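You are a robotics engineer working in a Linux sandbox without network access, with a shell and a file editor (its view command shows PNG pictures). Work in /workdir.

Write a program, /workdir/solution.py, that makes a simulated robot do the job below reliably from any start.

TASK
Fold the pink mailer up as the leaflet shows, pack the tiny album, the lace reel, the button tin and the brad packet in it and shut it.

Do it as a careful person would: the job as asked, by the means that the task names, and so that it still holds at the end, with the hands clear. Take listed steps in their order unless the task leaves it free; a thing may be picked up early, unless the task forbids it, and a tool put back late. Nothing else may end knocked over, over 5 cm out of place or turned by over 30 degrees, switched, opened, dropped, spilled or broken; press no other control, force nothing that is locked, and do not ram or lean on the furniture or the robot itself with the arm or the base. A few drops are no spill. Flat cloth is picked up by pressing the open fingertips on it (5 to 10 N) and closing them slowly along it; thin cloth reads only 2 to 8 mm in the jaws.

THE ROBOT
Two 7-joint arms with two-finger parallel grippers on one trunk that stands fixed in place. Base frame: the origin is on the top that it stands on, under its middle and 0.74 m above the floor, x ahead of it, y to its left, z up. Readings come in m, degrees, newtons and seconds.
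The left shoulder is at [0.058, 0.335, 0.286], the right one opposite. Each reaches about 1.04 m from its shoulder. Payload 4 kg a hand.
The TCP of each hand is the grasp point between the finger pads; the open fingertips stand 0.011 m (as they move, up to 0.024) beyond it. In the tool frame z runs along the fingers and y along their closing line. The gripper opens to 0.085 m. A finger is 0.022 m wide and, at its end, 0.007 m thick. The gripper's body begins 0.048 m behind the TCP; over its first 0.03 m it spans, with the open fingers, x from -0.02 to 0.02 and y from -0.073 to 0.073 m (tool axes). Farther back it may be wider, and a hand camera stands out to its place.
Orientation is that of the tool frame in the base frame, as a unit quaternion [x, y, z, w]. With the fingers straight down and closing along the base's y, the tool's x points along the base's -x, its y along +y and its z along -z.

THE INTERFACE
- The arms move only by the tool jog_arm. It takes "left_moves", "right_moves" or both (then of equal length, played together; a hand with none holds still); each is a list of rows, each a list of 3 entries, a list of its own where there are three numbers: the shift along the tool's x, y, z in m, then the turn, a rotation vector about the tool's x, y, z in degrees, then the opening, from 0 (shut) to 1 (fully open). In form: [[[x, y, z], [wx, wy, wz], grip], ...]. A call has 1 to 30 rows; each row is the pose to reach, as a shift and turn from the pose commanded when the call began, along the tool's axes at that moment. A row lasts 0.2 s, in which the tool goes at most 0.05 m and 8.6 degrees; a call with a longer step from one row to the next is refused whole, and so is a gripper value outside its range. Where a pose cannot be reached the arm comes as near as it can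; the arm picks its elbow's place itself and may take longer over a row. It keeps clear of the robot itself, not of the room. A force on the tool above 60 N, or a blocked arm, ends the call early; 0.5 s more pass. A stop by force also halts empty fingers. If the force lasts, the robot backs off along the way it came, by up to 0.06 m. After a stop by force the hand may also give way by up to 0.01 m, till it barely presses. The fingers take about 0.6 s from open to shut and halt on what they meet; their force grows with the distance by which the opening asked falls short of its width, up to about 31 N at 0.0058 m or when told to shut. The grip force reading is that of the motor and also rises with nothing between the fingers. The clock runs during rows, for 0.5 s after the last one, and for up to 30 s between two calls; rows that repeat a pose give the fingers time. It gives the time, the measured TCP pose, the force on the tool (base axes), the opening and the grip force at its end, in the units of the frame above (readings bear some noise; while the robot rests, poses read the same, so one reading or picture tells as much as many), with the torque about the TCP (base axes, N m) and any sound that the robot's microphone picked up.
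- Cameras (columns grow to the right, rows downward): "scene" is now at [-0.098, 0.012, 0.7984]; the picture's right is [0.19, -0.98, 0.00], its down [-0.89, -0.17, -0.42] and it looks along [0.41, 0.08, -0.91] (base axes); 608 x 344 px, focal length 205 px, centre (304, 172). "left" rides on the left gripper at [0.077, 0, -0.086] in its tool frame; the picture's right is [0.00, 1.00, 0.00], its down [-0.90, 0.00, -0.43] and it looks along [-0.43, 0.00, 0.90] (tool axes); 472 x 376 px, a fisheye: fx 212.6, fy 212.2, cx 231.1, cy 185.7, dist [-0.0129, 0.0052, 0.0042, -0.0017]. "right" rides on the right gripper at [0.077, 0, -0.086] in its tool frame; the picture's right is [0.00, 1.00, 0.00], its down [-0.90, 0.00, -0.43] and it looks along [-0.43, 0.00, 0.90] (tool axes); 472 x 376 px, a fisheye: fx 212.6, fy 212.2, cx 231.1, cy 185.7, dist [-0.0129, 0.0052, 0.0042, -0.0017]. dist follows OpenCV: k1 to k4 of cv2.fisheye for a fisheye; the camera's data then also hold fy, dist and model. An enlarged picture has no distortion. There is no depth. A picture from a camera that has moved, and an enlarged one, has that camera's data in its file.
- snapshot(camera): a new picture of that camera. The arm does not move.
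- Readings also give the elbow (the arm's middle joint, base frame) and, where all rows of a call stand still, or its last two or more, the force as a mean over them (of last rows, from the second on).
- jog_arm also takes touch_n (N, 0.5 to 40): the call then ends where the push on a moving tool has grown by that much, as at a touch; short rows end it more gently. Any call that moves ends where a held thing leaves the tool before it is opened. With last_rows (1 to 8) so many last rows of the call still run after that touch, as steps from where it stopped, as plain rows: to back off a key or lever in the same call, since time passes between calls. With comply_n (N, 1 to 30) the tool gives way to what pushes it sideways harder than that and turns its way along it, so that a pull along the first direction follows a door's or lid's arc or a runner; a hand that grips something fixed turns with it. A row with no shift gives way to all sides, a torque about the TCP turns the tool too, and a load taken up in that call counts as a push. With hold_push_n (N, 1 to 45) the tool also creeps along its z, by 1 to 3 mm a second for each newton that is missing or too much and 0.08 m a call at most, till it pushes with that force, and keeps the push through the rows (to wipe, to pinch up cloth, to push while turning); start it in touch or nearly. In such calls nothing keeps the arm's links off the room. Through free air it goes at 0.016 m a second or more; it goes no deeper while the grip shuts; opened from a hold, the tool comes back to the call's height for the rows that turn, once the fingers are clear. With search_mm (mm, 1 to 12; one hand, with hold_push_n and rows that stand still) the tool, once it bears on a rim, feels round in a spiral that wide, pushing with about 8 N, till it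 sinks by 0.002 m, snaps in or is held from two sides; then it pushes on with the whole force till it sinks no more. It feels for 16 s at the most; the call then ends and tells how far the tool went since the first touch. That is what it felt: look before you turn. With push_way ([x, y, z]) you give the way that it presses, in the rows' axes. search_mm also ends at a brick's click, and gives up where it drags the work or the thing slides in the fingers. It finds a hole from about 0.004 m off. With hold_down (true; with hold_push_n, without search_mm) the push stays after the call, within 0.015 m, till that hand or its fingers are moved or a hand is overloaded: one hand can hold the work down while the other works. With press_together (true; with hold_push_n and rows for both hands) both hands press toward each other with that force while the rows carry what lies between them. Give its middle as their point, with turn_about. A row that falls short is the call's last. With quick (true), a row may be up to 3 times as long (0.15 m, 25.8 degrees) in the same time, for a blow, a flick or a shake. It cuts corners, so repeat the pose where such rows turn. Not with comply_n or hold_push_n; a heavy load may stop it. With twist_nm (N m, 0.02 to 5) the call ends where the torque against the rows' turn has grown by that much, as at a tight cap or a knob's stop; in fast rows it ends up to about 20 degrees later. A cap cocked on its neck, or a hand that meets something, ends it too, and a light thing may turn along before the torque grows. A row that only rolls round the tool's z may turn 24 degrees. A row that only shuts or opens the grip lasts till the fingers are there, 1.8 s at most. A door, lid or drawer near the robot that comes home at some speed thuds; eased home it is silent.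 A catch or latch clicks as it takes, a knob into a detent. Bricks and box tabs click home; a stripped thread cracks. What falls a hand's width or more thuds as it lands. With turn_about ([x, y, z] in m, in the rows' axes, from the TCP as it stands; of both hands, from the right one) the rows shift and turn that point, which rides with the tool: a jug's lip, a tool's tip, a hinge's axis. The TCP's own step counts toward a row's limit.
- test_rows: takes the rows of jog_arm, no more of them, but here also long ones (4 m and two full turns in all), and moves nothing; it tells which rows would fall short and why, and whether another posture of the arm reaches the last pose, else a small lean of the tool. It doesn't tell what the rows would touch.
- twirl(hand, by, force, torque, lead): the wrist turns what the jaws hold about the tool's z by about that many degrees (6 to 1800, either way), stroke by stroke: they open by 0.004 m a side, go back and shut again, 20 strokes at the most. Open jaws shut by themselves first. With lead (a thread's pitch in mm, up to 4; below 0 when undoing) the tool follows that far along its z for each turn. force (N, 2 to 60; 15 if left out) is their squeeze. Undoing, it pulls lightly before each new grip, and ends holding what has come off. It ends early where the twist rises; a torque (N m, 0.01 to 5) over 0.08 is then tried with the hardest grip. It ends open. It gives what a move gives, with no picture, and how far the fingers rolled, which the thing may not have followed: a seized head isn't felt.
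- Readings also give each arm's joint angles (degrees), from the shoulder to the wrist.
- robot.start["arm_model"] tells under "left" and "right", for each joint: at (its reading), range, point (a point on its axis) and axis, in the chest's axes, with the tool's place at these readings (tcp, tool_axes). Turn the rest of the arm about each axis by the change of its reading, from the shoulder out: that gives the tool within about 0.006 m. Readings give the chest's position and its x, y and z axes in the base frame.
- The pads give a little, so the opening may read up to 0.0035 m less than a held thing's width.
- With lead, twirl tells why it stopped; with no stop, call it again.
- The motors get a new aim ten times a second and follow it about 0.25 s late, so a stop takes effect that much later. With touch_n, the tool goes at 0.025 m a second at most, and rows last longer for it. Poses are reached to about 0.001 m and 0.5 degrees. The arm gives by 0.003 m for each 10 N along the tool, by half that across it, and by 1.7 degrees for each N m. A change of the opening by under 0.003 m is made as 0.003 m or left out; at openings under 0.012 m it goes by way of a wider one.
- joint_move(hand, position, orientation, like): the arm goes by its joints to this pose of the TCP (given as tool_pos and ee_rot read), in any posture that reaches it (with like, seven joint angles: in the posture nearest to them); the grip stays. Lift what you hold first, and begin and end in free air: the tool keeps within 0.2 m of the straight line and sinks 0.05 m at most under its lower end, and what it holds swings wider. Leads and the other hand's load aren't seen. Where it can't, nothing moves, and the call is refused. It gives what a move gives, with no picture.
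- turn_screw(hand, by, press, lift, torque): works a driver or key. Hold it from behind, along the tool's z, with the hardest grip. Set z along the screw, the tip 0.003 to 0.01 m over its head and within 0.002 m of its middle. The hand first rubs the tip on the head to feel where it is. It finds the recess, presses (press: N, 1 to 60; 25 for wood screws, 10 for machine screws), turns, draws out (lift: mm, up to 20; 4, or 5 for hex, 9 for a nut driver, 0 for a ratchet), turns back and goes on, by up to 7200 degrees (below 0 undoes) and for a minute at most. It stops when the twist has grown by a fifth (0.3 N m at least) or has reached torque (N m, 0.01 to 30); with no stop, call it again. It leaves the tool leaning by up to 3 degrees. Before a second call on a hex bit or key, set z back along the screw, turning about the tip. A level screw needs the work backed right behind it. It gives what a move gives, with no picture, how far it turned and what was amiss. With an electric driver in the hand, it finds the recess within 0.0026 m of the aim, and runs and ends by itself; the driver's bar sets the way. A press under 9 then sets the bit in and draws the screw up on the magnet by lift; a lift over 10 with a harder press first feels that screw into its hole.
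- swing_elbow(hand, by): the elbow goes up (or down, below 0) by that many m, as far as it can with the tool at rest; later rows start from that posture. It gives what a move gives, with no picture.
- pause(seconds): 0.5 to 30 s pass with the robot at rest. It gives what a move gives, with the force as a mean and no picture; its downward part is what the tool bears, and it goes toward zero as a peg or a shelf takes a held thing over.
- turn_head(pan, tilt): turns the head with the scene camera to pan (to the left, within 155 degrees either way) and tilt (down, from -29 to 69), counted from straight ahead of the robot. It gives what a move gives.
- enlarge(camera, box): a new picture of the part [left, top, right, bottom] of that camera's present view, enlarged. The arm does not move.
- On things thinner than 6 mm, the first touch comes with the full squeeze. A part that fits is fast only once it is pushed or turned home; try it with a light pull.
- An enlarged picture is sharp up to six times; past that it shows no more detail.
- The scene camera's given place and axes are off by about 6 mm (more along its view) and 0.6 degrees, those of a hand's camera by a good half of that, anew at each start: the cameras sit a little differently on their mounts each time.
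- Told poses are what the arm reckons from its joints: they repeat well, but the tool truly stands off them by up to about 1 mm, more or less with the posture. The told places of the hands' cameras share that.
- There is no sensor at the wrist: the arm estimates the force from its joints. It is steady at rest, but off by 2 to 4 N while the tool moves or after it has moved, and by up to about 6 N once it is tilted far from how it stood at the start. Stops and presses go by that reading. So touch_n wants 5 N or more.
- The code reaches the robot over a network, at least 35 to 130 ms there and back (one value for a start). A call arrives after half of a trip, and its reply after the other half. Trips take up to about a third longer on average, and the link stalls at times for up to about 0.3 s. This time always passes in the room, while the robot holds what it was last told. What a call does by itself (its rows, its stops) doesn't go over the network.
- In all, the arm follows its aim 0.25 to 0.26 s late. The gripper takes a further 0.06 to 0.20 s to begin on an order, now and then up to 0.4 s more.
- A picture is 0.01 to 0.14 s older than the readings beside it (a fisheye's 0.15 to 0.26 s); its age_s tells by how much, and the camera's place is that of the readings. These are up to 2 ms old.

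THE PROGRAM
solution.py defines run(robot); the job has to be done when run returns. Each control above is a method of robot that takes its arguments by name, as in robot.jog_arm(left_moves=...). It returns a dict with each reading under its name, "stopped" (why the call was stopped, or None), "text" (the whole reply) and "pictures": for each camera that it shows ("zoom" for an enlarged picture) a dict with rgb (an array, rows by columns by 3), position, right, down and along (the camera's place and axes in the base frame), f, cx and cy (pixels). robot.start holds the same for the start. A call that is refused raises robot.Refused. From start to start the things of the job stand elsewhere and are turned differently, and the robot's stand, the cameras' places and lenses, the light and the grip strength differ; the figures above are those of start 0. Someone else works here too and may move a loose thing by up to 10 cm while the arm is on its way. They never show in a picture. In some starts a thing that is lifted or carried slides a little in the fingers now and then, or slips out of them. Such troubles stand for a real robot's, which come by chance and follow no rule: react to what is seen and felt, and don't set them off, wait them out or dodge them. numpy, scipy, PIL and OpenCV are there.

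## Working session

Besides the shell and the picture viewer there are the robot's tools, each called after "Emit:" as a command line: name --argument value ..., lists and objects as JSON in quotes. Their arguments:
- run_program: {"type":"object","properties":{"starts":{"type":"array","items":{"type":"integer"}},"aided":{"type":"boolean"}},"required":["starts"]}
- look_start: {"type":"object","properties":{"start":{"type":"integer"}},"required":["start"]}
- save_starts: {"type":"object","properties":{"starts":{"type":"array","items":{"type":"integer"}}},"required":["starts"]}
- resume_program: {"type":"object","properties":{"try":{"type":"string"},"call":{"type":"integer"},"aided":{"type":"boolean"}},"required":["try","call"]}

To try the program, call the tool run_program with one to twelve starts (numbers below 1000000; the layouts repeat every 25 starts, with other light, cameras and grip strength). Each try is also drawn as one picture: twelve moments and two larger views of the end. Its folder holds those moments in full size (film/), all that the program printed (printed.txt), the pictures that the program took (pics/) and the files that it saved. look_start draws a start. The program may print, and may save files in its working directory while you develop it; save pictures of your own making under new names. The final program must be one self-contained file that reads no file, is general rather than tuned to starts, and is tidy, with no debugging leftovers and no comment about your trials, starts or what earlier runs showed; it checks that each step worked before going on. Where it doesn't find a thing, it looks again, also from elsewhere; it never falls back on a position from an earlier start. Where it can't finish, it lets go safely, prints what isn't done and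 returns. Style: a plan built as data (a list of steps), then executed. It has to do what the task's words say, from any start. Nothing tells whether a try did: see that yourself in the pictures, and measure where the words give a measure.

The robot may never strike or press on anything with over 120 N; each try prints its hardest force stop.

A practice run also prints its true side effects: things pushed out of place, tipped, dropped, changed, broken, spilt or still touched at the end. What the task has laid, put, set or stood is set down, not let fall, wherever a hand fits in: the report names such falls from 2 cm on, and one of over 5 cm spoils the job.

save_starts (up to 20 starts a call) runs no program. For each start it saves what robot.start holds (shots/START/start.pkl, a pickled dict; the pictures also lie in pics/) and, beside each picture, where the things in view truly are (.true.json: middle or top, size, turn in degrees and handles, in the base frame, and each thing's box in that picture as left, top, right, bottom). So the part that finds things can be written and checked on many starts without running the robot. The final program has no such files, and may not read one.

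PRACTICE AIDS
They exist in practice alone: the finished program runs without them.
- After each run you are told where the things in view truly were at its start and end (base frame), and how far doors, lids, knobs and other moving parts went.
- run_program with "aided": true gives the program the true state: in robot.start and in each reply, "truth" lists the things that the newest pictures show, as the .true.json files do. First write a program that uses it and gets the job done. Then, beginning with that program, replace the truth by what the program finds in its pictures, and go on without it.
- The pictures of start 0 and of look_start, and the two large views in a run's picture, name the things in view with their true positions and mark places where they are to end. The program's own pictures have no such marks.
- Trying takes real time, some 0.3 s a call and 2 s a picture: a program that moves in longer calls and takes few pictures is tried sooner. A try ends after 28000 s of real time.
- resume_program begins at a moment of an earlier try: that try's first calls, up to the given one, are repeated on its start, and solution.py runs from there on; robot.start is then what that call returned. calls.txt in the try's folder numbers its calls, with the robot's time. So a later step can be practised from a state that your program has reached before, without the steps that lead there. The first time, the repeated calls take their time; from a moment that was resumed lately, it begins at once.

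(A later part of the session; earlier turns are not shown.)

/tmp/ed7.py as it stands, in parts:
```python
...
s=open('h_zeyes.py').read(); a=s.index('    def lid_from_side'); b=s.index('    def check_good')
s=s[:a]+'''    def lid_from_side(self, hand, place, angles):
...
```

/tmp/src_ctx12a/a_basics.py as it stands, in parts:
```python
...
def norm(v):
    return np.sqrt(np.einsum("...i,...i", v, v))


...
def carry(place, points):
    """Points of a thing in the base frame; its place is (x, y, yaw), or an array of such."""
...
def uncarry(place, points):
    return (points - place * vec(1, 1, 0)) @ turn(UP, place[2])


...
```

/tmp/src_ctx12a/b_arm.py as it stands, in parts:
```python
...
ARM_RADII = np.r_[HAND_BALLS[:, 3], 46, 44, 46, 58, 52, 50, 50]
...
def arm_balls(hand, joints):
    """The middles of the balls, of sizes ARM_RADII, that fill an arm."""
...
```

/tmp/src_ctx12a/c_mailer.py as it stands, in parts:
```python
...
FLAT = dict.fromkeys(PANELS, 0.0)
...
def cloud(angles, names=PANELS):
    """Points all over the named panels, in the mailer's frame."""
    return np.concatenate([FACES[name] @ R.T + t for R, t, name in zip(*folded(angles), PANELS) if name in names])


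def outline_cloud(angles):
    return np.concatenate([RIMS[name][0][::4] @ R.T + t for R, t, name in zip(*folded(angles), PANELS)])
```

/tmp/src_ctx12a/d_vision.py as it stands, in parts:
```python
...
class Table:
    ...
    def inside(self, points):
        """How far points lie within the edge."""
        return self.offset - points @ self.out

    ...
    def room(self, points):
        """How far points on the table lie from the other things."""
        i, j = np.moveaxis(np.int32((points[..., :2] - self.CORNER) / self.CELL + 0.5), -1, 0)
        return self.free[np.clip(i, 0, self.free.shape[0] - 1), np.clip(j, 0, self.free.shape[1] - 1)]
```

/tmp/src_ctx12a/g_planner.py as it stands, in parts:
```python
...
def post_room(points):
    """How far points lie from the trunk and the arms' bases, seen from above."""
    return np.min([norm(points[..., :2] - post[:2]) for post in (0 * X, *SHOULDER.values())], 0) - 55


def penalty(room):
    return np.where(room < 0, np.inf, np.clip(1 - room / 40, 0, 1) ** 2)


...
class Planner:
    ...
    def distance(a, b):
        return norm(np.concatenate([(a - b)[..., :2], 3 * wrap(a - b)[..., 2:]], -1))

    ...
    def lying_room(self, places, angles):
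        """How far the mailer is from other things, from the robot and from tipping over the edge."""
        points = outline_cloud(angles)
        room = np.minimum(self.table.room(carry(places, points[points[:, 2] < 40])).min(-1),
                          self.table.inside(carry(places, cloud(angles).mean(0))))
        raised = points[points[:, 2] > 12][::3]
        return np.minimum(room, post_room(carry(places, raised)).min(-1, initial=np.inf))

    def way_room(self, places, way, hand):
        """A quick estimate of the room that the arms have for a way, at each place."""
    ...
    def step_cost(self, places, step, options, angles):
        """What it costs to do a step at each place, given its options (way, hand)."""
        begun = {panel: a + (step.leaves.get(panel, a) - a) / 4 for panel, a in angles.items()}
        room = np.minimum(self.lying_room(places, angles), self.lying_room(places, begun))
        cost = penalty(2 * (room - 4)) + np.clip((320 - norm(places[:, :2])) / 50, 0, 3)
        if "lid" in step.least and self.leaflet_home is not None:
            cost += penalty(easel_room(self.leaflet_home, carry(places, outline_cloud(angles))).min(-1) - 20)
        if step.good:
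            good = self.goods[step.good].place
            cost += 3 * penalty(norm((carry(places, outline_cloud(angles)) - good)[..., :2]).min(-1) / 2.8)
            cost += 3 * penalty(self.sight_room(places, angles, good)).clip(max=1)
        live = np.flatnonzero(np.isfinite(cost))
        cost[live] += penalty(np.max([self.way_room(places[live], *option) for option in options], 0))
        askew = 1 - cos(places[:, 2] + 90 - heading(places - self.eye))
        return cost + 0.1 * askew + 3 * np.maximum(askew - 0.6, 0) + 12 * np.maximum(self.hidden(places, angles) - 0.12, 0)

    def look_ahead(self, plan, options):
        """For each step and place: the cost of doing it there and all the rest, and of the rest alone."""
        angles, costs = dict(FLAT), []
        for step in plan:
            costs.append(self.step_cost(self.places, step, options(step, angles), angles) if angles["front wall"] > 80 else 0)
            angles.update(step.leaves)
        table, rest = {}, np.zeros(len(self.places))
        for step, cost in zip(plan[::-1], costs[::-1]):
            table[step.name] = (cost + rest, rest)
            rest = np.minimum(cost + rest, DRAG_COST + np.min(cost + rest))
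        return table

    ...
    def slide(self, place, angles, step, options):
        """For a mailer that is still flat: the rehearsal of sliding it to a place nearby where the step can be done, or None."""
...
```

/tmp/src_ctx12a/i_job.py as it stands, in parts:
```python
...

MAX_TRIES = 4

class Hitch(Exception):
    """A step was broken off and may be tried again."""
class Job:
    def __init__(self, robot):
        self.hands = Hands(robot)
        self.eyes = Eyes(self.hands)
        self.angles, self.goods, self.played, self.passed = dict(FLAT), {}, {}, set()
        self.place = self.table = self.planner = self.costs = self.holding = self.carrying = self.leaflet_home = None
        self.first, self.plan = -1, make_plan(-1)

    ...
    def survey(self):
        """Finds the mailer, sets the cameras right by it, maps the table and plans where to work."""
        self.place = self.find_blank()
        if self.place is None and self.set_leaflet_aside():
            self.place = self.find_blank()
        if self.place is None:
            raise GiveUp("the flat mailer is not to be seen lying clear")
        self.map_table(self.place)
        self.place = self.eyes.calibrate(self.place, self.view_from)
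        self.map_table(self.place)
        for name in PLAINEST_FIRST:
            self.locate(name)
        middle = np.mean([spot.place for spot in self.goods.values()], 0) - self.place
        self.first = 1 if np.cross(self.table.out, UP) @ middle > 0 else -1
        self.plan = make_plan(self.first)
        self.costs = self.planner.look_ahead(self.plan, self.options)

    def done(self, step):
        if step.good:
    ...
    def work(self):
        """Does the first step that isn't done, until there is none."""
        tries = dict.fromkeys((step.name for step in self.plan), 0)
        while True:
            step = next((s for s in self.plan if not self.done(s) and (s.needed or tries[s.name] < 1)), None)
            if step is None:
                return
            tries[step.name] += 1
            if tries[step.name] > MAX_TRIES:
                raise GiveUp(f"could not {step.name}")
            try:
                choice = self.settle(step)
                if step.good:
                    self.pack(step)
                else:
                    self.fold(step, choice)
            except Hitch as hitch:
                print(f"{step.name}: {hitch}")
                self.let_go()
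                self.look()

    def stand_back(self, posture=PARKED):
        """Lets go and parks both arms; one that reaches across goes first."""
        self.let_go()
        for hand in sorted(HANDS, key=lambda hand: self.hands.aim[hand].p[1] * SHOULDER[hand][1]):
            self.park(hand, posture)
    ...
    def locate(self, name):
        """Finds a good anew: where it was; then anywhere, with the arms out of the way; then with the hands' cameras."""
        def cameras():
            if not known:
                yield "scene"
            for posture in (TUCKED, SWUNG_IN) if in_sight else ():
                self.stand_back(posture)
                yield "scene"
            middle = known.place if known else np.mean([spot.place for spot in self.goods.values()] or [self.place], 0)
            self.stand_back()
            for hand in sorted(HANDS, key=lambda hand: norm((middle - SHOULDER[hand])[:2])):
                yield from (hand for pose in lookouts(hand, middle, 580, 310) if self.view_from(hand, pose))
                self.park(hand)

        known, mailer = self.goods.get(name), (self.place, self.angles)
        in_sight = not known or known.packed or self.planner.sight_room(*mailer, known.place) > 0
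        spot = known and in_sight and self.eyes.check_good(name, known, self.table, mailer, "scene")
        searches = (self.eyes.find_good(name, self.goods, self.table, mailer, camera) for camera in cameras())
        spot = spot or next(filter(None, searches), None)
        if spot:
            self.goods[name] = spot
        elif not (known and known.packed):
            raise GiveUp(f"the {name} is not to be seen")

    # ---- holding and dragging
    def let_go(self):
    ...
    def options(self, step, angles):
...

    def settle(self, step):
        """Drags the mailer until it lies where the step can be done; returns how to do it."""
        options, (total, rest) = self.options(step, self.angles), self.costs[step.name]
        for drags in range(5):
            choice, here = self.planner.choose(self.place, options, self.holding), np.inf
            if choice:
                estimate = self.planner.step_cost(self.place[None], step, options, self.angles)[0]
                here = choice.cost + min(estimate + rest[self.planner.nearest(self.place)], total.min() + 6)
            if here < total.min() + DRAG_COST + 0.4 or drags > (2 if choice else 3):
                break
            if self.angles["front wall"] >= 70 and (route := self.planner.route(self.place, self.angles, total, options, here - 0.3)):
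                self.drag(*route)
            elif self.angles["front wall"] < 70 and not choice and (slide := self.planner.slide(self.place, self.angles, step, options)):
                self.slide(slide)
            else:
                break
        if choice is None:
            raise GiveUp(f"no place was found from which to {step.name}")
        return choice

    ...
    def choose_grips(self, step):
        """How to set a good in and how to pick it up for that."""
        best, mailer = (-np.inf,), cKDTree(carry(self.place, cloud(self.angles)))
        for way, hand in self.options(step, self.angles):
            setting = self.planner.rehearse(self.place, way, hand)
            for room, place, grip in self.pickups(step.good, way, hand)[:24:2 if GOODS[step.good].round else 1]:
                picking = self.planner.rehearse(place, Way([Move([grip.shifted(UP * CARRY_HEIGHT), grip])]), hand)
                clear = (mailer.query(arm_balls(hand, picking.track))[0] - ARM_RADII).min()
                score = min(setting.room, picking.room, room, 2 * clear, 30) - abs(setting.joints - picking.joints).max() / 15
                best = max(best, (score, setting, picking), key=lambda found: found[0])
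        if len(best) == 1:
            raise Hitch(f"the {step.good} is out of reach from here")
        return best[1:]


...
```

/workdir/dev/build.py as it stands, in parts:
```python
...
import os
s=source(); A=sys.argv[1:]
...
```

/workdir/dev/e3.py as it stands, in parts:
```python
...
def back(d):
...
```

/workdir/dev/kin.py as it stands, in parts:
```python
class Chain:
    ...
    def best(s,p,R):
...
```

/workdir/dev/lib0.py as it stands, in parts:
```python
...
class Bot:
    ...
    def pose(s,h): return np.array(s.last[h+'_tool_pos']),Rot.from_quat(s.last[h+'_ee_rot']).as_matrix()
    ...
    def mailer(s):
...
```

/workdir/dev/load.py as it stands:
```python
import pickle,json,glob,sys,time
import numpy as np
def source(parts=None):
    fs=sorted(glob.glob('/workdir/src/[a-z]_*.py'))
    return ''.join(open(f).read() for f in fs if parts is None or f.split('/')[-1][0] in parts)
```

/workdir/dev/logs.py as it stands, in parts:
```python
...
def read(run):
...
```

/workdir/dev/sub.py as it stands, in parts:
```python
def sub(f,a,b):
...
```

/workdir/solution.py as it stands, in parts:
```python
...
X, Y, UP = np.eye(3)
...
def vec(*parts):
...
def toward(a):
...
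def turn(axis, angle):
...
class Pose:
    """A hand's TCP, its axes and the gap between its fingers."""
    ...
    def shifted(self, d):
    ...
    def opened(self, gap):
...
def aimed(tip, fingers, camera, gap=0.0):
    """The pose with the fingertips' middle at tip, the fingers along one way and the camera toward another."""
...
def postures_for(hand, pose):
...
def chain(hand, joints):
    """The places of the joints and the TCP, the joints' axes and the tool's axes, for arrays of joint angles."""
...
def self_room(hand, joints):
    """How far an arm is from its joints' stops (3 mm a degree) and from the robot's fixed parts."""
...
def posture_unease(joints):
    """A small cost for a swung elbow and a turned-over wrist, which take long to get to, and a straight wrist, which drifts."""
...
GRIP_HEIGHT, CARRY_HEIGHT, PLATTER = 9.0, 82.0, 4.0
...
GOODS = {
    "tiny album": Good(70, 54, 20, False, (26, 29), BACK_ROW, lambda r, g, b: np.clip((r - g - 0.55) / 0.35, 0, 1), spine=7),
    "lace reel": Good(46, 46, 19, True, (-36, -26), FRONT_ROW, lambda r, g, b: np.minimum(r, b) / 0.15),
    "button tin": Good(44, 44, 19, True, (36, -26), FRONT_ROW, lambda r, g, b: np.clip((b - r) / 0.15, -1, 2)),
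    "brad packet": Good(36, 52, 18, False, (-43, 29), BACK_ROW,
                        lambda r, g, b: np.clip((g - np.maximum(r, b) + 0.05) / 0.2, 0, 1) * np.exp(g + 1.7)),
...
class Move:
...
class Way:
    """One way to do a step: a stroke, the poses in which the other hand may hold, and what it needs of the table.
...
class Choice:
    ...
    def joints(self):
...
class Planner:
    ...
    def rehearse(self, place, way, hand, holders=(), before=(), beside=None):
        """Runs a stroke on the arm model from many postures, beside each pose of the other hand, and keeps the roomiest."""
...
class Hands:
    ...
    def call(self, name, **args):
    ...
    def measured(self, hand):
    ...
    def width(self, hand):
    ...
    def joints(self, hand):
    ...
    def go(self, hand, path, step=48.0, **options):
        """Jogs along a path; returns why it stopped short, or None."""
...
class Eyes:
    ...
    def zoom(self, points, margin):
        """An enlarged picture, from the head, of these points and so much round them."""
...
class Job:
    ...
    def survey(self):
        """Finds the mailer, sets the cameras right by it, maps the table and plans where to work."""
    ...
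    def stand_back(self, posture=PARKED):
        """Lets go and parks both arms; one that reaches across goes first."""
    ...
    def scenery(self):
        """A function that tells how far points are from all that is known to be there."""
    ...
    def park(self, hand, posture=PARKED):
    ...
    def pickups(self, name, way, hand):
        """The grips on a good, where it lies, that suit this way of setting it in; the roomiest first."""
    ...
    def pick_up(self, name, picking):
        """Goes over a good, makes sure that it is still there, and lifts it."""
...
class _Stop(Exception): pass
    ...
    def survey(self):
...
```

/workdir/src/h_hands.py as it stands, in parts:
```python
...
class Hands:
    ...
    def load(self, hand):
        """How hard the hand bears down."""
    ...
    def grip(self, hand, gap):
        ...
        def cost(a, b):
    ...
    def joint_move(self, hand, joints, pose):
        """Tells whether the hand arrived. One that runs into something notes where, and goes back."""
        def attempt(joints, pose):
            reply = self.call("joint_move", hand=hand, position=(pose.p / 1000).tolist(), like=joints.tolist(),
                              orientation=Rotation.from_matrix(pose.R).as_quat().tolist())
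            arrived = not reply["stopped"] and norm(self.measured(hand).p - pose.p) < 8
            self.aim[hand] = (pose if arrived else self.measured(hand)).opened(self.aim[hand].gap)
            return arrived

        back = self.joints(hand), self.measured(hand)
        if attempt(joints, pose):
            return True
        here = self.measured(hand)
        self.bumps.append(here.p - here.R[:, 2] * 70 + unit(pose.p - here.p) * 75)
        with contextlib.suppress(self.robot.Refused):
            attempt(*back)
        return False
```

View /workdir/pics/s.png

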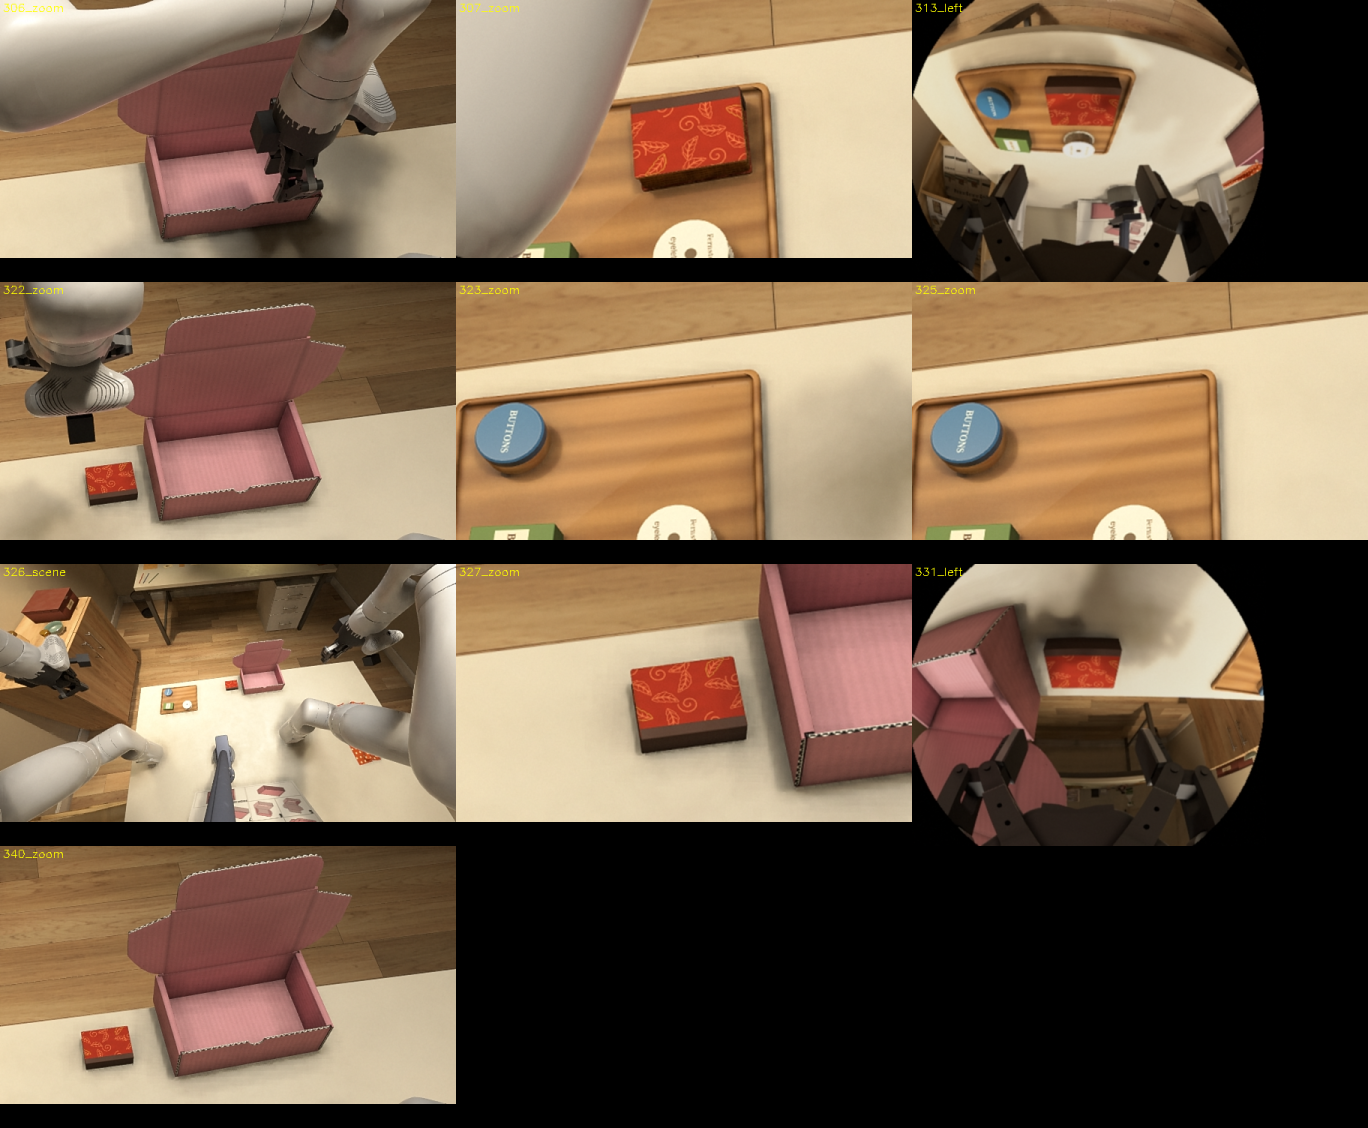

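```bash
cd /workdir; cat dev/logs.py | head -30; python3 - <<'E'
exec(open('/workdir/dev/load.py').read())
def recs(run):
    f=open(glob.glob(f'/workdir/runs/{run}*/log.pkl')[0],'rb')
    while True:
        try: yield pickle.load(f)
        except EOFError: return
for run,a,b in (('111_start223',105,157),('112_start273',105,143)):
    for r in recs(run):
        if r['kind']=='track' and a<r['shots'][-1]['n']<b: print(run,r['shots'][-1]['n'],r['place'].round(),r['seen'][0].round(1))
for r in recs('112_start266'):
    if r['kind']=='good' and r['shots'] and 250<r['shots'][-1]['n']<295: t=r['all_truth'][r['name']]; print(r['shots'][-1]['n'],r['name'],r['camera'],r['seen'],t['centre'],t['yaw'])
E
sed -n '108,143p' runs/112_start273/calls.txt | tr '\n' ';'; echo; sed -n '251,293p' runs/112_start266/calls.txt | tr '\n' ';'
```

```text
exec(open('/workdir/dev/load.py').read()); exec(source())
def read(run):
    f=open(f'/workdir/runs/{run}/log.pkl','rb'); L=[]
    while True:
        try: L.append(pickle.load(f))
        except EOFError: return L
def balls_of(joints):
    return np.concatenate([np.c_[arm_balls(h,joints[h]),ARM_RADII] for h in HANDS]+[TRUNK_BALLS[:7],*BASE_BALLS.values()])
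def short(n): return ''.join(w[0] for w in n.split() if w != 'the')
def gains_of(L):
    G={}
    for e in L:
        if 'overview' in e and 'scene' not in G: G['scene']=Picture(e['overview'],e['shots'][-1]['mount'],balls_of(e['shots'][-1]['joints'])).gains()
        for s in e['shots']:
            if s['camera']!='scene' and s['camera'] not in G: G[s['camera']]=Picture(s['data'],s['mount'],balls_of(s['joints'])).gains()
    return G
def pic_of(s,G): return Picture(s['data'],s['mount'],balls_of(s['joints']),s.get('gains',G.get(s['camera'],1)))
111_start223 117 [ 192. -170.  -22.] [ 192.  -169.7  -21.6]
111_start223 127 [ 192. -170.  -22.] [ 218.7 -117.8  -28.8]
111_start223 131 [ 219. -118.  -29.] [ 218.7 -117.8  -28.8]
111_start223 138 [ 219. -118.  -29.] [ 220.5 -111.8  -29.9]
111_start223 141 [ 220. -112.  -30.] [ 220.4 -111.8  -29.9]
111_start223 144 [ 220. -112.  -30.] [ 220.3 -111.7  -29.9]
111_start223 156 [ 220. -112.  -30.] [ 220.8 -108.7  -30.4]
112_start273 113 [ 193. -168.  -21.] [ 192.6 -167.9  -21.3]
112_start273 123 [ 193. -168.  -21.] [ 217.7 -115.3  -28.9]
112_start273 126 [ 218. -115.  -29.] [ 217.5 -115.3  -28.9]
112_start273 129 [ 217. -115.  -29.] [ 217.5 -115.3  -28.9]
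112_start273 142 [ 218. -115.  -29.] [ 218.4 -112.3  -29.3]
253 tiny album scene {'place': array([183.02362075, 200.01050996, 112.        ]), 'floor': np.float64(4.0), 'packed': False} [0.183, 0.199, 0.014] 22.0
260 tiny album right {'place': array([182.9543763 , 198.17676364, 112.4       ]), 'floor': np.float64(4.0), 'packed': False} [0.183, 0.199, 0.014] 22.0
270 tiny album scene {'place': array([207.78770963, 204.84343031, 112.4       ]), 'floor': np.float64(4.0), 'packed': False} [0.207, 0.204, 0.014] 21.0
273 tiny album left {'place': array([207.2046759 , 202.71030955, 111.8       ]), 'floor': np.float64(4.0), 'packed': False} [0.207, 0.204, 0.014] 21.0
293 tiny album scene {'place': array([403.08886138, -57.28352293, -39.74050716]), 'floor': 3.0, 'packed': True} [0.404, -0.057, 0.013] -130.0
294 lace reel scene {'place': array([260.        , 228.83333333,   0.        ]), 'floor': np.float64(4.0), 'packed': False} [0.261, 0.227, 0.014] 19.0
108 135.7 s enlarge;109 150.9 s joint_move;110 153.4 s joint_move;111 157.0 s joint_move;112 168.9 s joint_move;113 169.0 s enlarge;114 170.6 s jog_arm;115 174.2 s jog_arm;116 175.1 s jog_arm;117 175.9 s jog_arm;118 178.6 s joint_move;119 182.0 s joint_move;120 183.7 s joint_move;121 183.8 s enlarge;122 188.4 s enlarge;123 188.6 s enlarge;124 196.5 s joint_move;125 198.1 s jog_arm;126 198.3 s enlarge;127 199.8 s jog_arm;128 201.2 s jog_arm;129 201.4 s enlarge;130 204.7 s joint_move;131 217.7 s joint_move;132 221.4 s joint_move;133 223.6 s joint_move;134 224.8 s jog_arm;135 226.7 s jog_arm;136 227.9 s jog_arm;137 233.9 s jog_arm;138 236.9 s jog_arm;139 239.6 s joint_move;140 242.6 s joint_move;141 244.4 s joint_move;142 244.5 s enlarge;143 247.3 s jog_arm;
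251 633.2 s enlarge;252 635.4 s jog_arm;253 635.4 s enlarge;254 640.1 s joint_move;255 644.5 s joint_move;256 651.1 s joint_move;257 654.1 s joint_move;258 655.6 s joint_move;259 656.8 s jog_arm;260 656.8 s snapshot;261 658.1 s jog_arm;262 660.0 s jog_arm;263 661.4 s jog_arm;264 663.2 s jog_arm;265 664.4 s jog_arm;266 666.9 s joint_move;267 669.8 s joint_move;268 673.5 s joint_move;269 673.6 s enlarge;270 673.7 s enlarge;271 682.3 s joint_move;272 683.7 s jog_arm;273 683.8 s snapshot;274 685.0 s jog_arm;275 686.8 s jog_arm;276 688.3 s jog_arm;277 689.6 s jog_arm;278 692.3 s joint_move;279 697.5 s joint_move;280 699.9 s joint_move;281 702.0 s joint_move;282 702.0 s enlarge;283 702.9 s jog_arm;284 704.4 s jog_arm;285 706.5 s jog_arm;286 707.5 s jog_arm;287 708.6 s jog_arm;288 709.6 s jog_arm;289 711.8 s joint_move;290 716.3 s joint_move;291 719.1 s joint_move;292 719.2 s enlarge;293 719.3 s enlarge;
```

```bash
cd /workdir/src; python3 - <<'E'
exec(open('/workdir/dev/sub.py').read())
sub('h_hands.py','''        """Tells whether the hand arrived. One that runs into something notes where, and goes back."""''',
'''        """Tells whether the hand arrived. One that loses its load stays; one that runs into something notes where, and goes back."""''')
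sub('h_hands.py','''        if attempt(joints, pose):
            return True
        here''','''        if attempt(joints, pose):
            return True
        if "left the tool" in (self.now["stopped"] or ""):
            return False
        here''')
sub('g_planner.py','''        room = np.minimum(self.table.room(carry(places, points[points[:, 2] < 40])).min(-1),
                          self.table.inside(carry(places, cloud(angles).mean(0))))
        raised = points[points[:, 2] > 12][::3]
        return np.minimum(room, post_room(carry(places, raised)).min(-1, initial=np.inf))
''','''        low, raised = carry(places, points[points[:, 2] < 40]), carry(places, points[points[:, 2] > 12][::3])
        goods = [GOODS[name].distance(uncarry(spot.place, low[:, ::2])).min(-1) for name, spot in self.goods.items() if not spot.packed]
        return np.min([self.table.room(low).min(-1), self.table.inside(carry(places, cloud(angles).mean(0))),
                       post_room(raised).min(-1, initial=np.inf), *goods], 0)
''')
sub('g_planner.py','''            cost += 3 * penalty(norm((carry(places, outline_cloud(angles)) - good)[..., :2]).min(-1) / 2.8)
''','''            apart = norm((carry(places, outline_cloud(angles)) - good)[..., :2]).min(-1)
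            cost += 3 * penalty(apart / 2.8) + 4 * (apart < GOODS[step.good].width / 2 + 38)
''')
sub('g_planner.py','''        cost[live] += penalty(np.max([self.way_room(places[live], *option) for option in options], 0))
''','''        cost[live] += penalty(np.max([self.way_room(places[live], *option) for option in options], 0)) if options else 0
''')
sub('g_planner.py','''    def look_ahead(self, plan, options):
        """For each step and place: the cost of doing it there and all the rest, and of the rest alone."""
        angles, costs = dict(FLAT), []
''','''    def look_ahead(self, plan, options, angles):
        """For each step and place: the cost of doing it there and all the rest, and of the rest alone."""
        angles, costs = dict(angles), []
''')
sub('i_job.py','''        self.costs = self.planner.look_ahead(self.plan, self.options)

''','''        self.look_ahead()

    def look_ahead(self):
        self.costs.update(self.planner.look_ahead([s for s in self.plan if not self.done(s)], self.options, self.angles))

''')
sub('i_job.py','''        self.angles, self.goods, self.played, self.passed = dict(FLAT), {}, {}, set()
        self.place = self.table = self.planner = self.costs = self.holding''','''        self.angles, self.goods, self.costs, self.played, self.passed = dict(FLAT), {}, {}, {}, set()
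        self.place = self.table = self.planner = self.holding''')
sub('i_job.py','''        """Does the first step that isn't done, until there is none."""
        tries = dict.fromkeys((step.name for step in self.plan), 0)
        while True:
            step = next((s for s in self.plan if not self.done(s) and (s.needed or tries[s.name] < 1)), None)
            if step is None:
                return
            tries''','''        """Does the first step that isn't done, until there is none. A good that others hem in waits for them."""
        tries = dict.fromkeys((step.name for step in self.plan), 0)
        while steps := [s for s in self.plan if not self.done(s) and (s.needed or tries[s.name] < 1)]:
            step = next((s for s in itertools.takewhile(lambda s: s.good, steps) if self.options(s, self.angles)), steps[0])
            tries''')
sub('i_job.py','''        if spot:
            self.goods[name] = spot
        elif''','''        if spot:
            self.goods[name] = spot
            if known and not spot.packed and norm((spot.place - known.place)[:2]) > 20:
                self.look_ahead()
        elif''')
sub('i_job.py','''        self.let_go()
        self.locate(name)
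        setting, picking = self.choose_grips(step)
''','''        self.let_go()
        self.locate(name)
        if self.done(step) or not self.options(step, self.angles):
            return
        self.settle(step)
        setting, picking = self.choose_grips(step)
''')
sub('i_job.py','''                clear = (mailer.query(arm_balls(hand, picking.track))[0] - ARM_RADII).min()
                score = min(setting.room, picking.room, room, 2 * clear, 30) - abs(setting.joints - picking.joints).max() / 15
''','''                fingers = carry(place, grip.p + np.outer([-1, 1], grip.R[:, 1] * (grip.gap / 2 + 8)))
                clear = min((mailer.query(arm_balls(hand, picking.track))[0] - ARM_RADII).min(), mailer.query(fingers)[0].min() - 16)
                score = min(setting.room, picking.room, room, 2 * clear, 30) - abs(setting.joints - picking.joints).max() / 15
''')
sub('i_job.py','''            elif self.angles["front wall"] < 70 and not choice and (slide := self.planner.slide(self.place, self.angles, step, options)):
                self.slide(slide)
''','''            elif (self.angles["front wall"] < 70 and not (choice and choice.room > 6)
                  and (slide := self.planner.slide(self.place, self.angles, step, options))):
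                self.slide(slide)
''')
sub('i_job.py','MAX_TRIES = 4','MAX_TRIES = 5')
E
sed -n '/def work/,/def stand_back/p' i_job.py
```

```text
    def work(self):
        """Does the first step that isn't done, until there is none. A good that others hem in waits for them."""
        tries = dict.fromkeys((step.name for step in self.plan), 0)
        while steps := [s for s in self.plan if not self.done(s) and (s.needed or tries[s.name] < 1)]:
            step = next((s for s in itertools.takewhile(lambda s: s.good, steps) if self.options(s, self.angles)), steps[0])
            tries[step.name] += 1
            if tries[step.name] > MAX_TRIES:
                raise GiveUp(f"could not {step.name}")
            try:
                choice = self.settle(step)
                if step.good:
                    self.pack(step)
                else:
                    self.fold(step, choice)
            except Hitch as hitch:
                print(f"{step.name}: {hitch}")
                self.let_go()
                self.look()

    def stand_back(self, posture=PARKED):
```

```bash
cd /workdir/src; python3 - <<'E'
exec(open('/workdir/dev/sub.py').read())
sub('i_job.py','''        while steps := [s for s in self.plan if not self.done(s) and (s.needed or tries[s.name] < 1)]:
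            step = next((s for s in itertools.takewhile(lambda s: s.good, steps) if self.options(s, self.angles)), steps[0])
''','''        while step := next((s for s in self.plan if not self.done(s) and (s.needed or tries[s.name] < 1)), None):
            if step.good:
                step = next((s for s in self.plan if s.good and not self.done(s) and self.options(s, self.angles)), step)
''')
E
cd ..; sed -i 's/self.costs = self.planner.look_ahead(self.plan, self.options)/self.costs = self.planner.look_ahead(self.plan, self.options, FLAT)/' dev/aid.py
cat > dev/drop.py <<'E'

# emulated slips: DROPS = list of (good, fraction of the carry flight | 'gate' | 'above' | 'lift')
_fly0, _sd = Job.fly, Job.set_down
def _due(self, kinds):
    return DROPS and self.carrying and DROPS[0][0] in self._step and isinstance(DROPS[0][1], kinds)
def _drop(self, hand):
    print('   DROP', DROPS.pop(0), self.hands.measured(hand).p.round(), uncarry(self.place, self.hands.measured(hand).p).round())
    self.hands.grip(hand, min(85, self.hands.width(hand) + 14)); self.hands.call('pause', seconds=1); self.hands.grip(hand, 0)
def fly(self, hand, pose, joints, later=()):
    if _due(self, float):
        a = self.hands.measured(hand); t = DROPS[0][1]
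        self.hands.go(hand, [a.opened(0).shifted(UP * 40), Pose(a.p + (pose.p - a.p) * t + UP * 40, a.R, 0)])
        _drop(self, hand); raise Hitch('emulated')
    if _due(self, tuple):
        self.hands.go(hand, [self.hands.aim[hand].shifted(vec(*DROPS[0][1]))]); _drop(self, hand); raise Hitch('emulated')
    _fly0(self, hand, pose, joints, later)
    if _due(self, list):
        self.hands.go(hand, [self.hands.aim[hand].shifted(turn(UP, self.place[2]) @ vec(*DROPS[0][1]))]); _drop(self, hand)
Job.fly = fly
E
T=5 python3 dev/build.py vision "bend" 112_start269 260; echo "DROPS=[('album',0.62),('reel',(-25,40,0)),('tin',[0,0,0]),('packet',[0,0,0])]" >> solution.py; cat dev/drop.py >> solution.py
```

```text
2390 lines
```

Emit:
resume_program --try "112_start269" --call 260 --aided true

```text
start 269: the program ran to its end; ended at 782 s after 80 calls; force stops 0; side effects: swap album was dropped, not set down; tiny album was let fall 13 cm into its place; picture: runs/113_start269/film.png
truly, at the start (base frame, m): pink mailer middle [0.214, -0.178, 0.002], turned 79.0 degrees; tiny album middle [0.369, 0.149, 0.014], turned -178.0 degrees; pink mailer inside top [0.21, -0.177, 0.003], turned 79.0 degrees; lace reel middle [0.284, 0.149, 0.014], turned 179.0 degrees; button tin middle [0.37, 0.249, 0.014], turned 171.0 degrees; brad packet middle [0.288, 0.249, 0.013], turned 175.0 degrees; pink mailer right front ear middle [0.336, -0.065, 0.002], turned to -0.0 degrees (shut 90.0, open 0.0); wooden goods platter middle [0.33, 0.199, 0.005], turned 179.0 degrees; pink mailer front wall middle [0.311, -0.197, 0.002], turned to 0.0 degrees (shut 90.0, open 0.0); pink mailer right outer wall middle [0.241, -0.04, 0.002], turned to 0.0 degrees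 (shut 90.0, open 0.0); pink mailer right wall top middle [0.248, -0.005, 0.002], turned to 0.0 degrees (shut 90.0, open 0.0); pink mailer right inner wall middle [0.255, 0.03, 0.002], turned to 0.0 degrees (shut 90.0, open 0.0); pink mailer left front ear middle [0.284, -0.329, 0.002], turned to -0.0 degrees (shut 90.0, open 0.0); pink mailer right back ear middle [0.144, -0.027, 0.002], turned to 0.0 degrees (shut 90.0, open 0.0)
truly, at the end (base frame, m): pink mailer middle [0.372, -0.26, 0.002], turned -90.0 degrees; tiny album middle [0.309, -0.057, 0.01], turned -160.0 degrees; pink mailer inside top [0.376, -0.261, 0.003], turned -90.0 degrees; lace reel middle [0.282, 0.163, 0.014], turned 179.0 degrees; button tin middle [0.372, 0.266, 0.014], turned 169.0 degrees; brad packet middle [0.29, 0.271, 0.013], turned 173.0 degrees; pink mailer tuck flap middle [0.44, -0.261, 0.225], turned to -0.0 degrees (shut 90.0, open 0.0); pink mailer right lid wing middle [0.439, -0.382, 0.133], turned to 0.0 degrees (shut 90.0, open 0.0); pink mailer lid middle [0.44, -0.261, 0.132], turned to 0.1 degrees (shut 90.0, open 0.0); pink mailer right wall top middle [0.372, -0.366, 0.066], turned to 92.8 degrees (shut 90.0, open 0.0); pink mailer right back ear middle [0.408, -0.366, 0.033], turned to 89.6 degrees (shut 90.0, open 0.0); pink mailer right outer wall middle [0.372, -0.369, 0.034], turned to 89.6 degrees (shut 90.0, open 0.0); pink mailer right inner wall middle [0.372, -0.362, 0.034], turned to 86.5 degrees (shut 90.0, open 0.0); pink mailer left lid wing middle [0.44, -0.139, 0.133], turned to 0.9 degrees (shut 90.0, open 0.0); pink mailer back wall middle [0.439, -0.261, 0.034], turned to 89.5 degrees (shut 90.0, open 0.0); pink mailer front wall middle [0.306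, -0.26, 0.034], turned to 90.2 degrees (shut 90.0, open 0.0)
truly, parts that move: pink mailer right front ear turns from 90 (shut) to 0 (open) degrees: -0 at the start, -76.5 to 153.7 on the way, 89.6 at the end; pink mailer front wall turns from 90 (shut) to 0 (open) degrees: 0 at the start, 0 to 160.7 on the way, 90.2 at the end; pink mailer right outer wall turns from 90 (shut) to 0 (open) degrees: 0 at the start, -0.1 to 90.4 on the way, 89.6 at the end; pink mailer right wall top turns from 90 (shut) to 0 (open) degrees: 0 at the start, -0.3 to 94.6 on the way, 92.8 at the end; pink mailer right inner wall turns from 90 (shut) to 0 (open) degrees: 0 at the start, 0 to 125.4 on the way, 86.5 at the end; pink mailer left front ear turns from 90 (shut) to 0 (open) degrees: -0 at the start, -76.5 to 152 on the way, 89.6 at the end; pink mailer right back ear turns from 90 (shut) to 0 (open) degrees: 0 at the start, -24.8 to 148.7 on the way, 89.6 at the end; pink mailer back wall turns from 90 (shut) to 0 (open) degrees: -0 at the start, -0.1 to 146.4 on the way, 89.5 at the end
#261 t=686 DRAG l24 to [372, -260, -90] miss 3
   DROP ('album', 0.62) [ 342. -120.  151.] [-140.  -33.  151.]
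#270 t=709 pack the tiny album False [-435.7  -39.8] 3
pack the tiny album: emulated
   good 285 tiny album scene not seen
   good 288 tiny album scene not seen
   good 290 tiny album scene not seen
   good 291 tiny album scene not seen
   good 292 tiny album scene not seen
   good 293 tiny album scene not seen
   good 296 tiny album scene not seen
   good 298 tiny album scene not seen
   good 299 tiny album scene not seen
   good 300 tiny album scene not seen
   good 301 tiny album scene not seen
   good 305 tiny album left not seen
   good 308 tiny album left not seen
   good 310 tiny album left not seen
   good 311 tiny album left not seen
   good 312 tiny album left not seen
   good 313 tiny album left not seen
   good 315 tiny album left not seen
   good 319 tiny album right not seen
   good 321 tiny album right not seen
   good 322 tiny album right not seen
   good 323 tiny album right not seen
   good 324 tiny album right not seen
   good 326 tiny album right not seen
   good 328 tiny album right not seen
   good 329 tiny album right not seen
   good 330 tiny album right not seen
   good 331 tiny album right not seen
   good 333 tiny album right not seen
   good 335 tiny album right not seen
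   good 336 tiny album right not seen
   good 337 tiny album right not seen
   good 338 tiny album right not seen
#284 t=780 pack the tiny album False [-229.1  -95.4] 20
Stopped: the tiny album is not to be seen.
Not done: pack the tiny album; pack the lace reel; pack the button tin; pack the brad packet; bend the tuck; fold the left wing in; fold the right wing in; shut the lid
```

```bash
cd /workdir; ls runs/113_start269/pics | grep png | tr '\n' ' '
```

```text
300_zoom.png 301_scene.png 306_zoom.png 310_zoom.png 311_zoom.png 316_left.png 325_zoom.png 326_zoom.png 330_zoom.png 331_scene.png 332_zoom.png 333_zoom.png 334_zoom.png 335_zoom.png 338_zoom.png 339_scene.png 340_zoom.png 341_zoom.png 342_zoom.png 343_zoom.png 347_left.png 348_left.png 350_left.png 351_left.png 352_left.png 353_left.png 354_left.png 355_left.png 357_left.png 358_left.png 361_right.png 362_right.png 363_right.png 364_right.png 365_right.png 366_right.png 369_right.png 370_right.png 371_right.png 372_right.png 373_right.png 374_right.png 376_right.png 377_right.png 378_right.png 379_right.png 380_right.png 381_right.png 
```

```bash
cd /workdir; python3 sheet.py 113_start269 '325_*,331_*,332_*,347_*,350_*,361_*' ':' 3 0.9
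```

```text
runs/113_start269 6
```

View /workdir/pics/s.png

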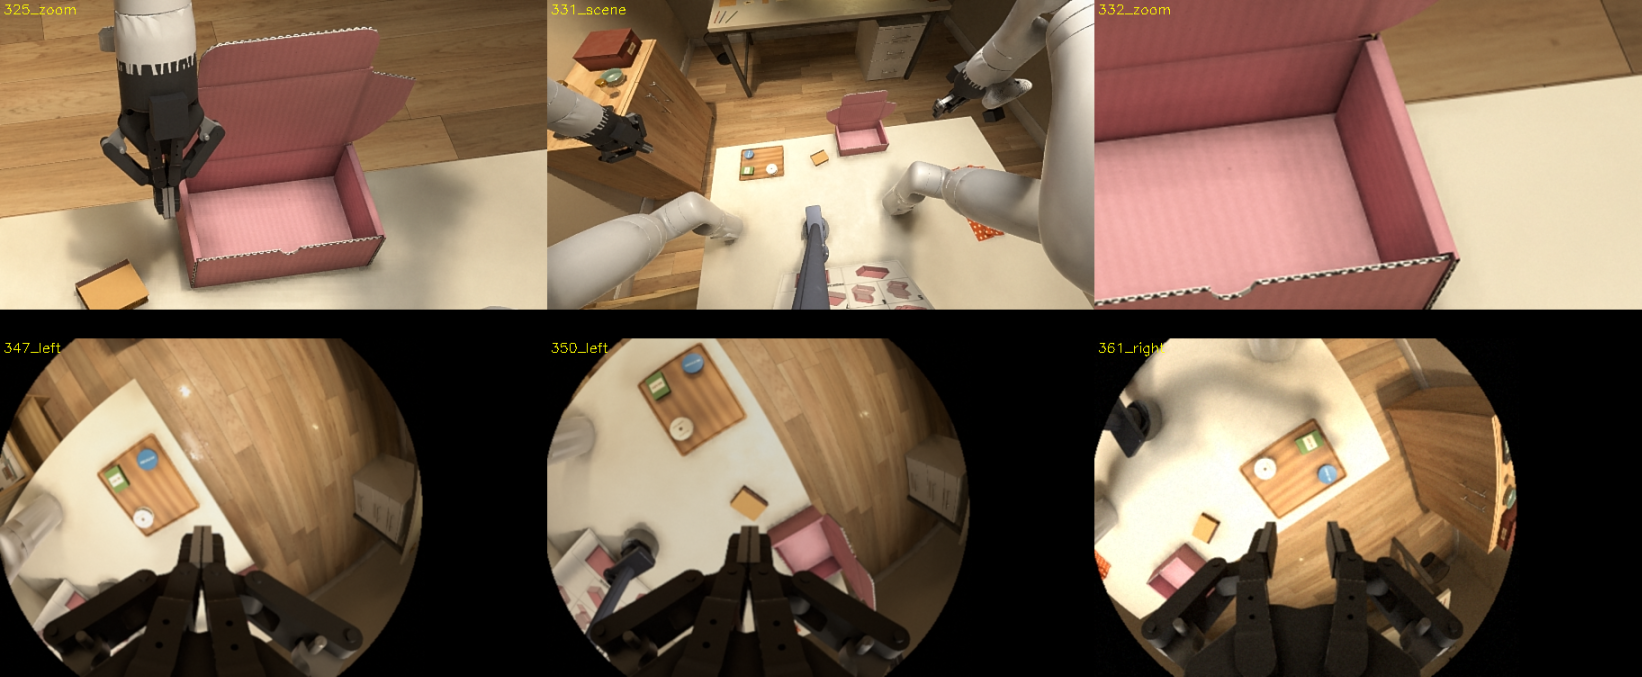

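```bash
cd /workdir; T=5 python3 dev/build.py vision "bend" 112_start269 260; cat >> solution.py <<'E'
def run(robot):
    job = Job(robot); job.survey(); job.let_go(); job.stand_back(); h = job.hands
    for step in [s for s in job.plan if s.good]:
        job.locate(step.good)
        way = step.ways[0]; best = None
        for room, place, grip in job.pickups(step.good, way, 'left')[:6]:
            c = job.planner.rehearse(place, Way([Move([grip.shifted(UP * CARRY_HEIGHT), grip])]), 'left')
            if best is None or c.room > best.room: best = c
        job.pick_up(step.good, best)
        back = h.aim['left'], h.joints('left')
        p = vec(330, 60, 480); cands = []
        for a in range(0, 360, 45):
            pose = aimed(p, vec(-0.6, -0.55, 0.58), toward(a)); q = postures_for('left', pose); r = self_room('left', q) - 99 * (norm(chain('left', q)[0][:, 7] - pose.p) > 3) - posture_unease(q) / 3
            cands.append((r.max(), a, pose, q[r.argmax()]))
        r, a, pose, q = max(cands, key=lambda c: c[0]); print(step.good, r)
        print(h.fly('left', pose, q, job.scenery()))
        job.eyes.zoom(p[None], 70)
        h.fly('left', back[0], back[1], job.scenery()); job.let_go(); job.park('left')
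E
```

```text
2390 lines
```

Emit:
resume_program --try "112_start269" --call 260 --aided true

```text
start 269: the program crashed; ended at 736 s after 43 calls; force stops 0; side effects: none; picture: runs/114_start269/film.png
truly, at the start (base frame, m): pink mailer middle [0.214, -0.178, 0.002], turned 79.0 degrees; tiny album middle [0.369, 0.149, 0.014], turned -178.0 degrees; pink mailer inside top [0.21, -0.177, 0.003], turned 79.0 degrees; lace reel middle [0.284, 0.149, 0.014], turned 179.0 degrees; button tin middle [0.37, 0.249, 0.014], turned 171.0 degrees; brad packet middle [0.288, 0.249, 0.013], turned 175.0 degrees; pink mailer right front ear middle [0.336, -0.065, 0.002], turned to -0.0 degrees (shut 90.0, open 0.0); wooden goods platter middle [0.33, 0.199, 0.005], turned 179.0 degrees; pink mailer front wall middle [0.311, -0.197, 0.002], turned to 0.0 degrees (shut 90.0, open 0.0); pink mailer right outer wall middle [0.241, -0.04, 0.002], turned to 0.0 degrees (shut 90.0, open 0.0); pink mailer right wall top middle [0.248, -0.005, 0.002], turned to 0.0 degrees (shut 90.0, open 0.0); pink mailer right inner wall middle [0.255, 0.03, 0.002], turned to 0.0 degrees (shut 90.0, open 0.0); pink mailer left front ear middle [0.284, -0.329, 0.002], turned to -0.0 degrees (shut 90.0, open 0.0); pink mailer right back ear middle [0.144, -0.027, 0.002], turned to 0.0 degrees (shut 90.0, open 0.0)
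truly, at the end (base frame, m): pink mailer middle [0.374, -0.04, 0.002], turned -39.0 degrees; tiny album middle [0.369, 0.148, 0.014], turned -178.0 degrees; pink mailer inside top [0.377, -0.037, 0.003], turned -39.0 degrees; lace reel middle [0.285, 0.158, 0.014], turned 178.0 degrees; button tin middle [0.372, 0.257, 0.014], turned 171.0 degrees; brad packet middle [0.29, 0.258, 0.013], turned 175.0 degrees; pink mailer left lid wing middle [0.323, 0.088, 0.133], turned to 0.3 degrees (shut 90.0, open 0.0); pink mailer right lid wing middle [0.51, -0.066, 0.133], turned to 0.0 degrees (shut 90.0, open 0.0); pink mailer tuck flap middle [0.416, 0.011, 0.225], turned to -0.0 degrees (shut 90.0, open 0.0)
truly, parts that move: pink mailer right front ear turns from 90 (shut) to 0 (open) degrees: -0 at the start, -0 to -0 on the way, -0 at the end; pink mailer front wall turns from 90 (shut) to 0 (open) degrees: 0 at the start, 0 to 90.1 on the way, 90.1 at the end; pink mailer right outer wall turns from 90 (shut) to 0 (open) degrees: 0 at the start, 0 to 89.6 on the way, 89.6 at the end; pink mailer right wall top turns from 90 (shut) to 0 (open) degrees: 0 at the start, 0 to 92.9 on the way, 92.8 at the end; pink mailer right inner wall turns from 90 (shut) to 0 (open) degrees: 0 at the start, 0 to 86.5 on the way, 86.5 at the end; pink mailer left front ear turns from 90 (shut) to 0 (open) degrees: -0 at the start, -0 to -0 on the way, -0 at the end; pink mailer right back ear turns from 90 (shut) to 0 (open) degrees: 0 at the start, 0 to 0 on the way, 0 at the end; pink mailer left inner wall turns from 90 (shut) to 0 (open) degrees: 90.3 at the start, 90.3 to 90.4 on the way, 90.4 at the end
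tiny album 77.26673088963182
   REFUSED joint_move it found no way there; nothing moved
   REFUSED joint_move it found no way there; nothing moved
True
   stopped 286 jog_arm stopped in row 5 (left hand): the force on the tool changed by as much as was asked; the commanded pose now lies on the row's line, as far along as the tool got
   stopped 296 jog_arm stopped in row 2 (left hand): the force on the tool changed by as much as was asked; the commanded pose now lies on the row's line, as far along as the tool got
Traceback (most recent call last):
  File "solution.py", line 2398, in run
    job.pick_up(step.good, best)
    ~~~~~~~~~~~^^^^^^^^^^^^^^^^^
  File "solution.py", line 2204, in pick_up
    raise Hitch(f"the {name} is not in the fingers")
<run_path>.Hitch: the lace reel is not in the fingers
```

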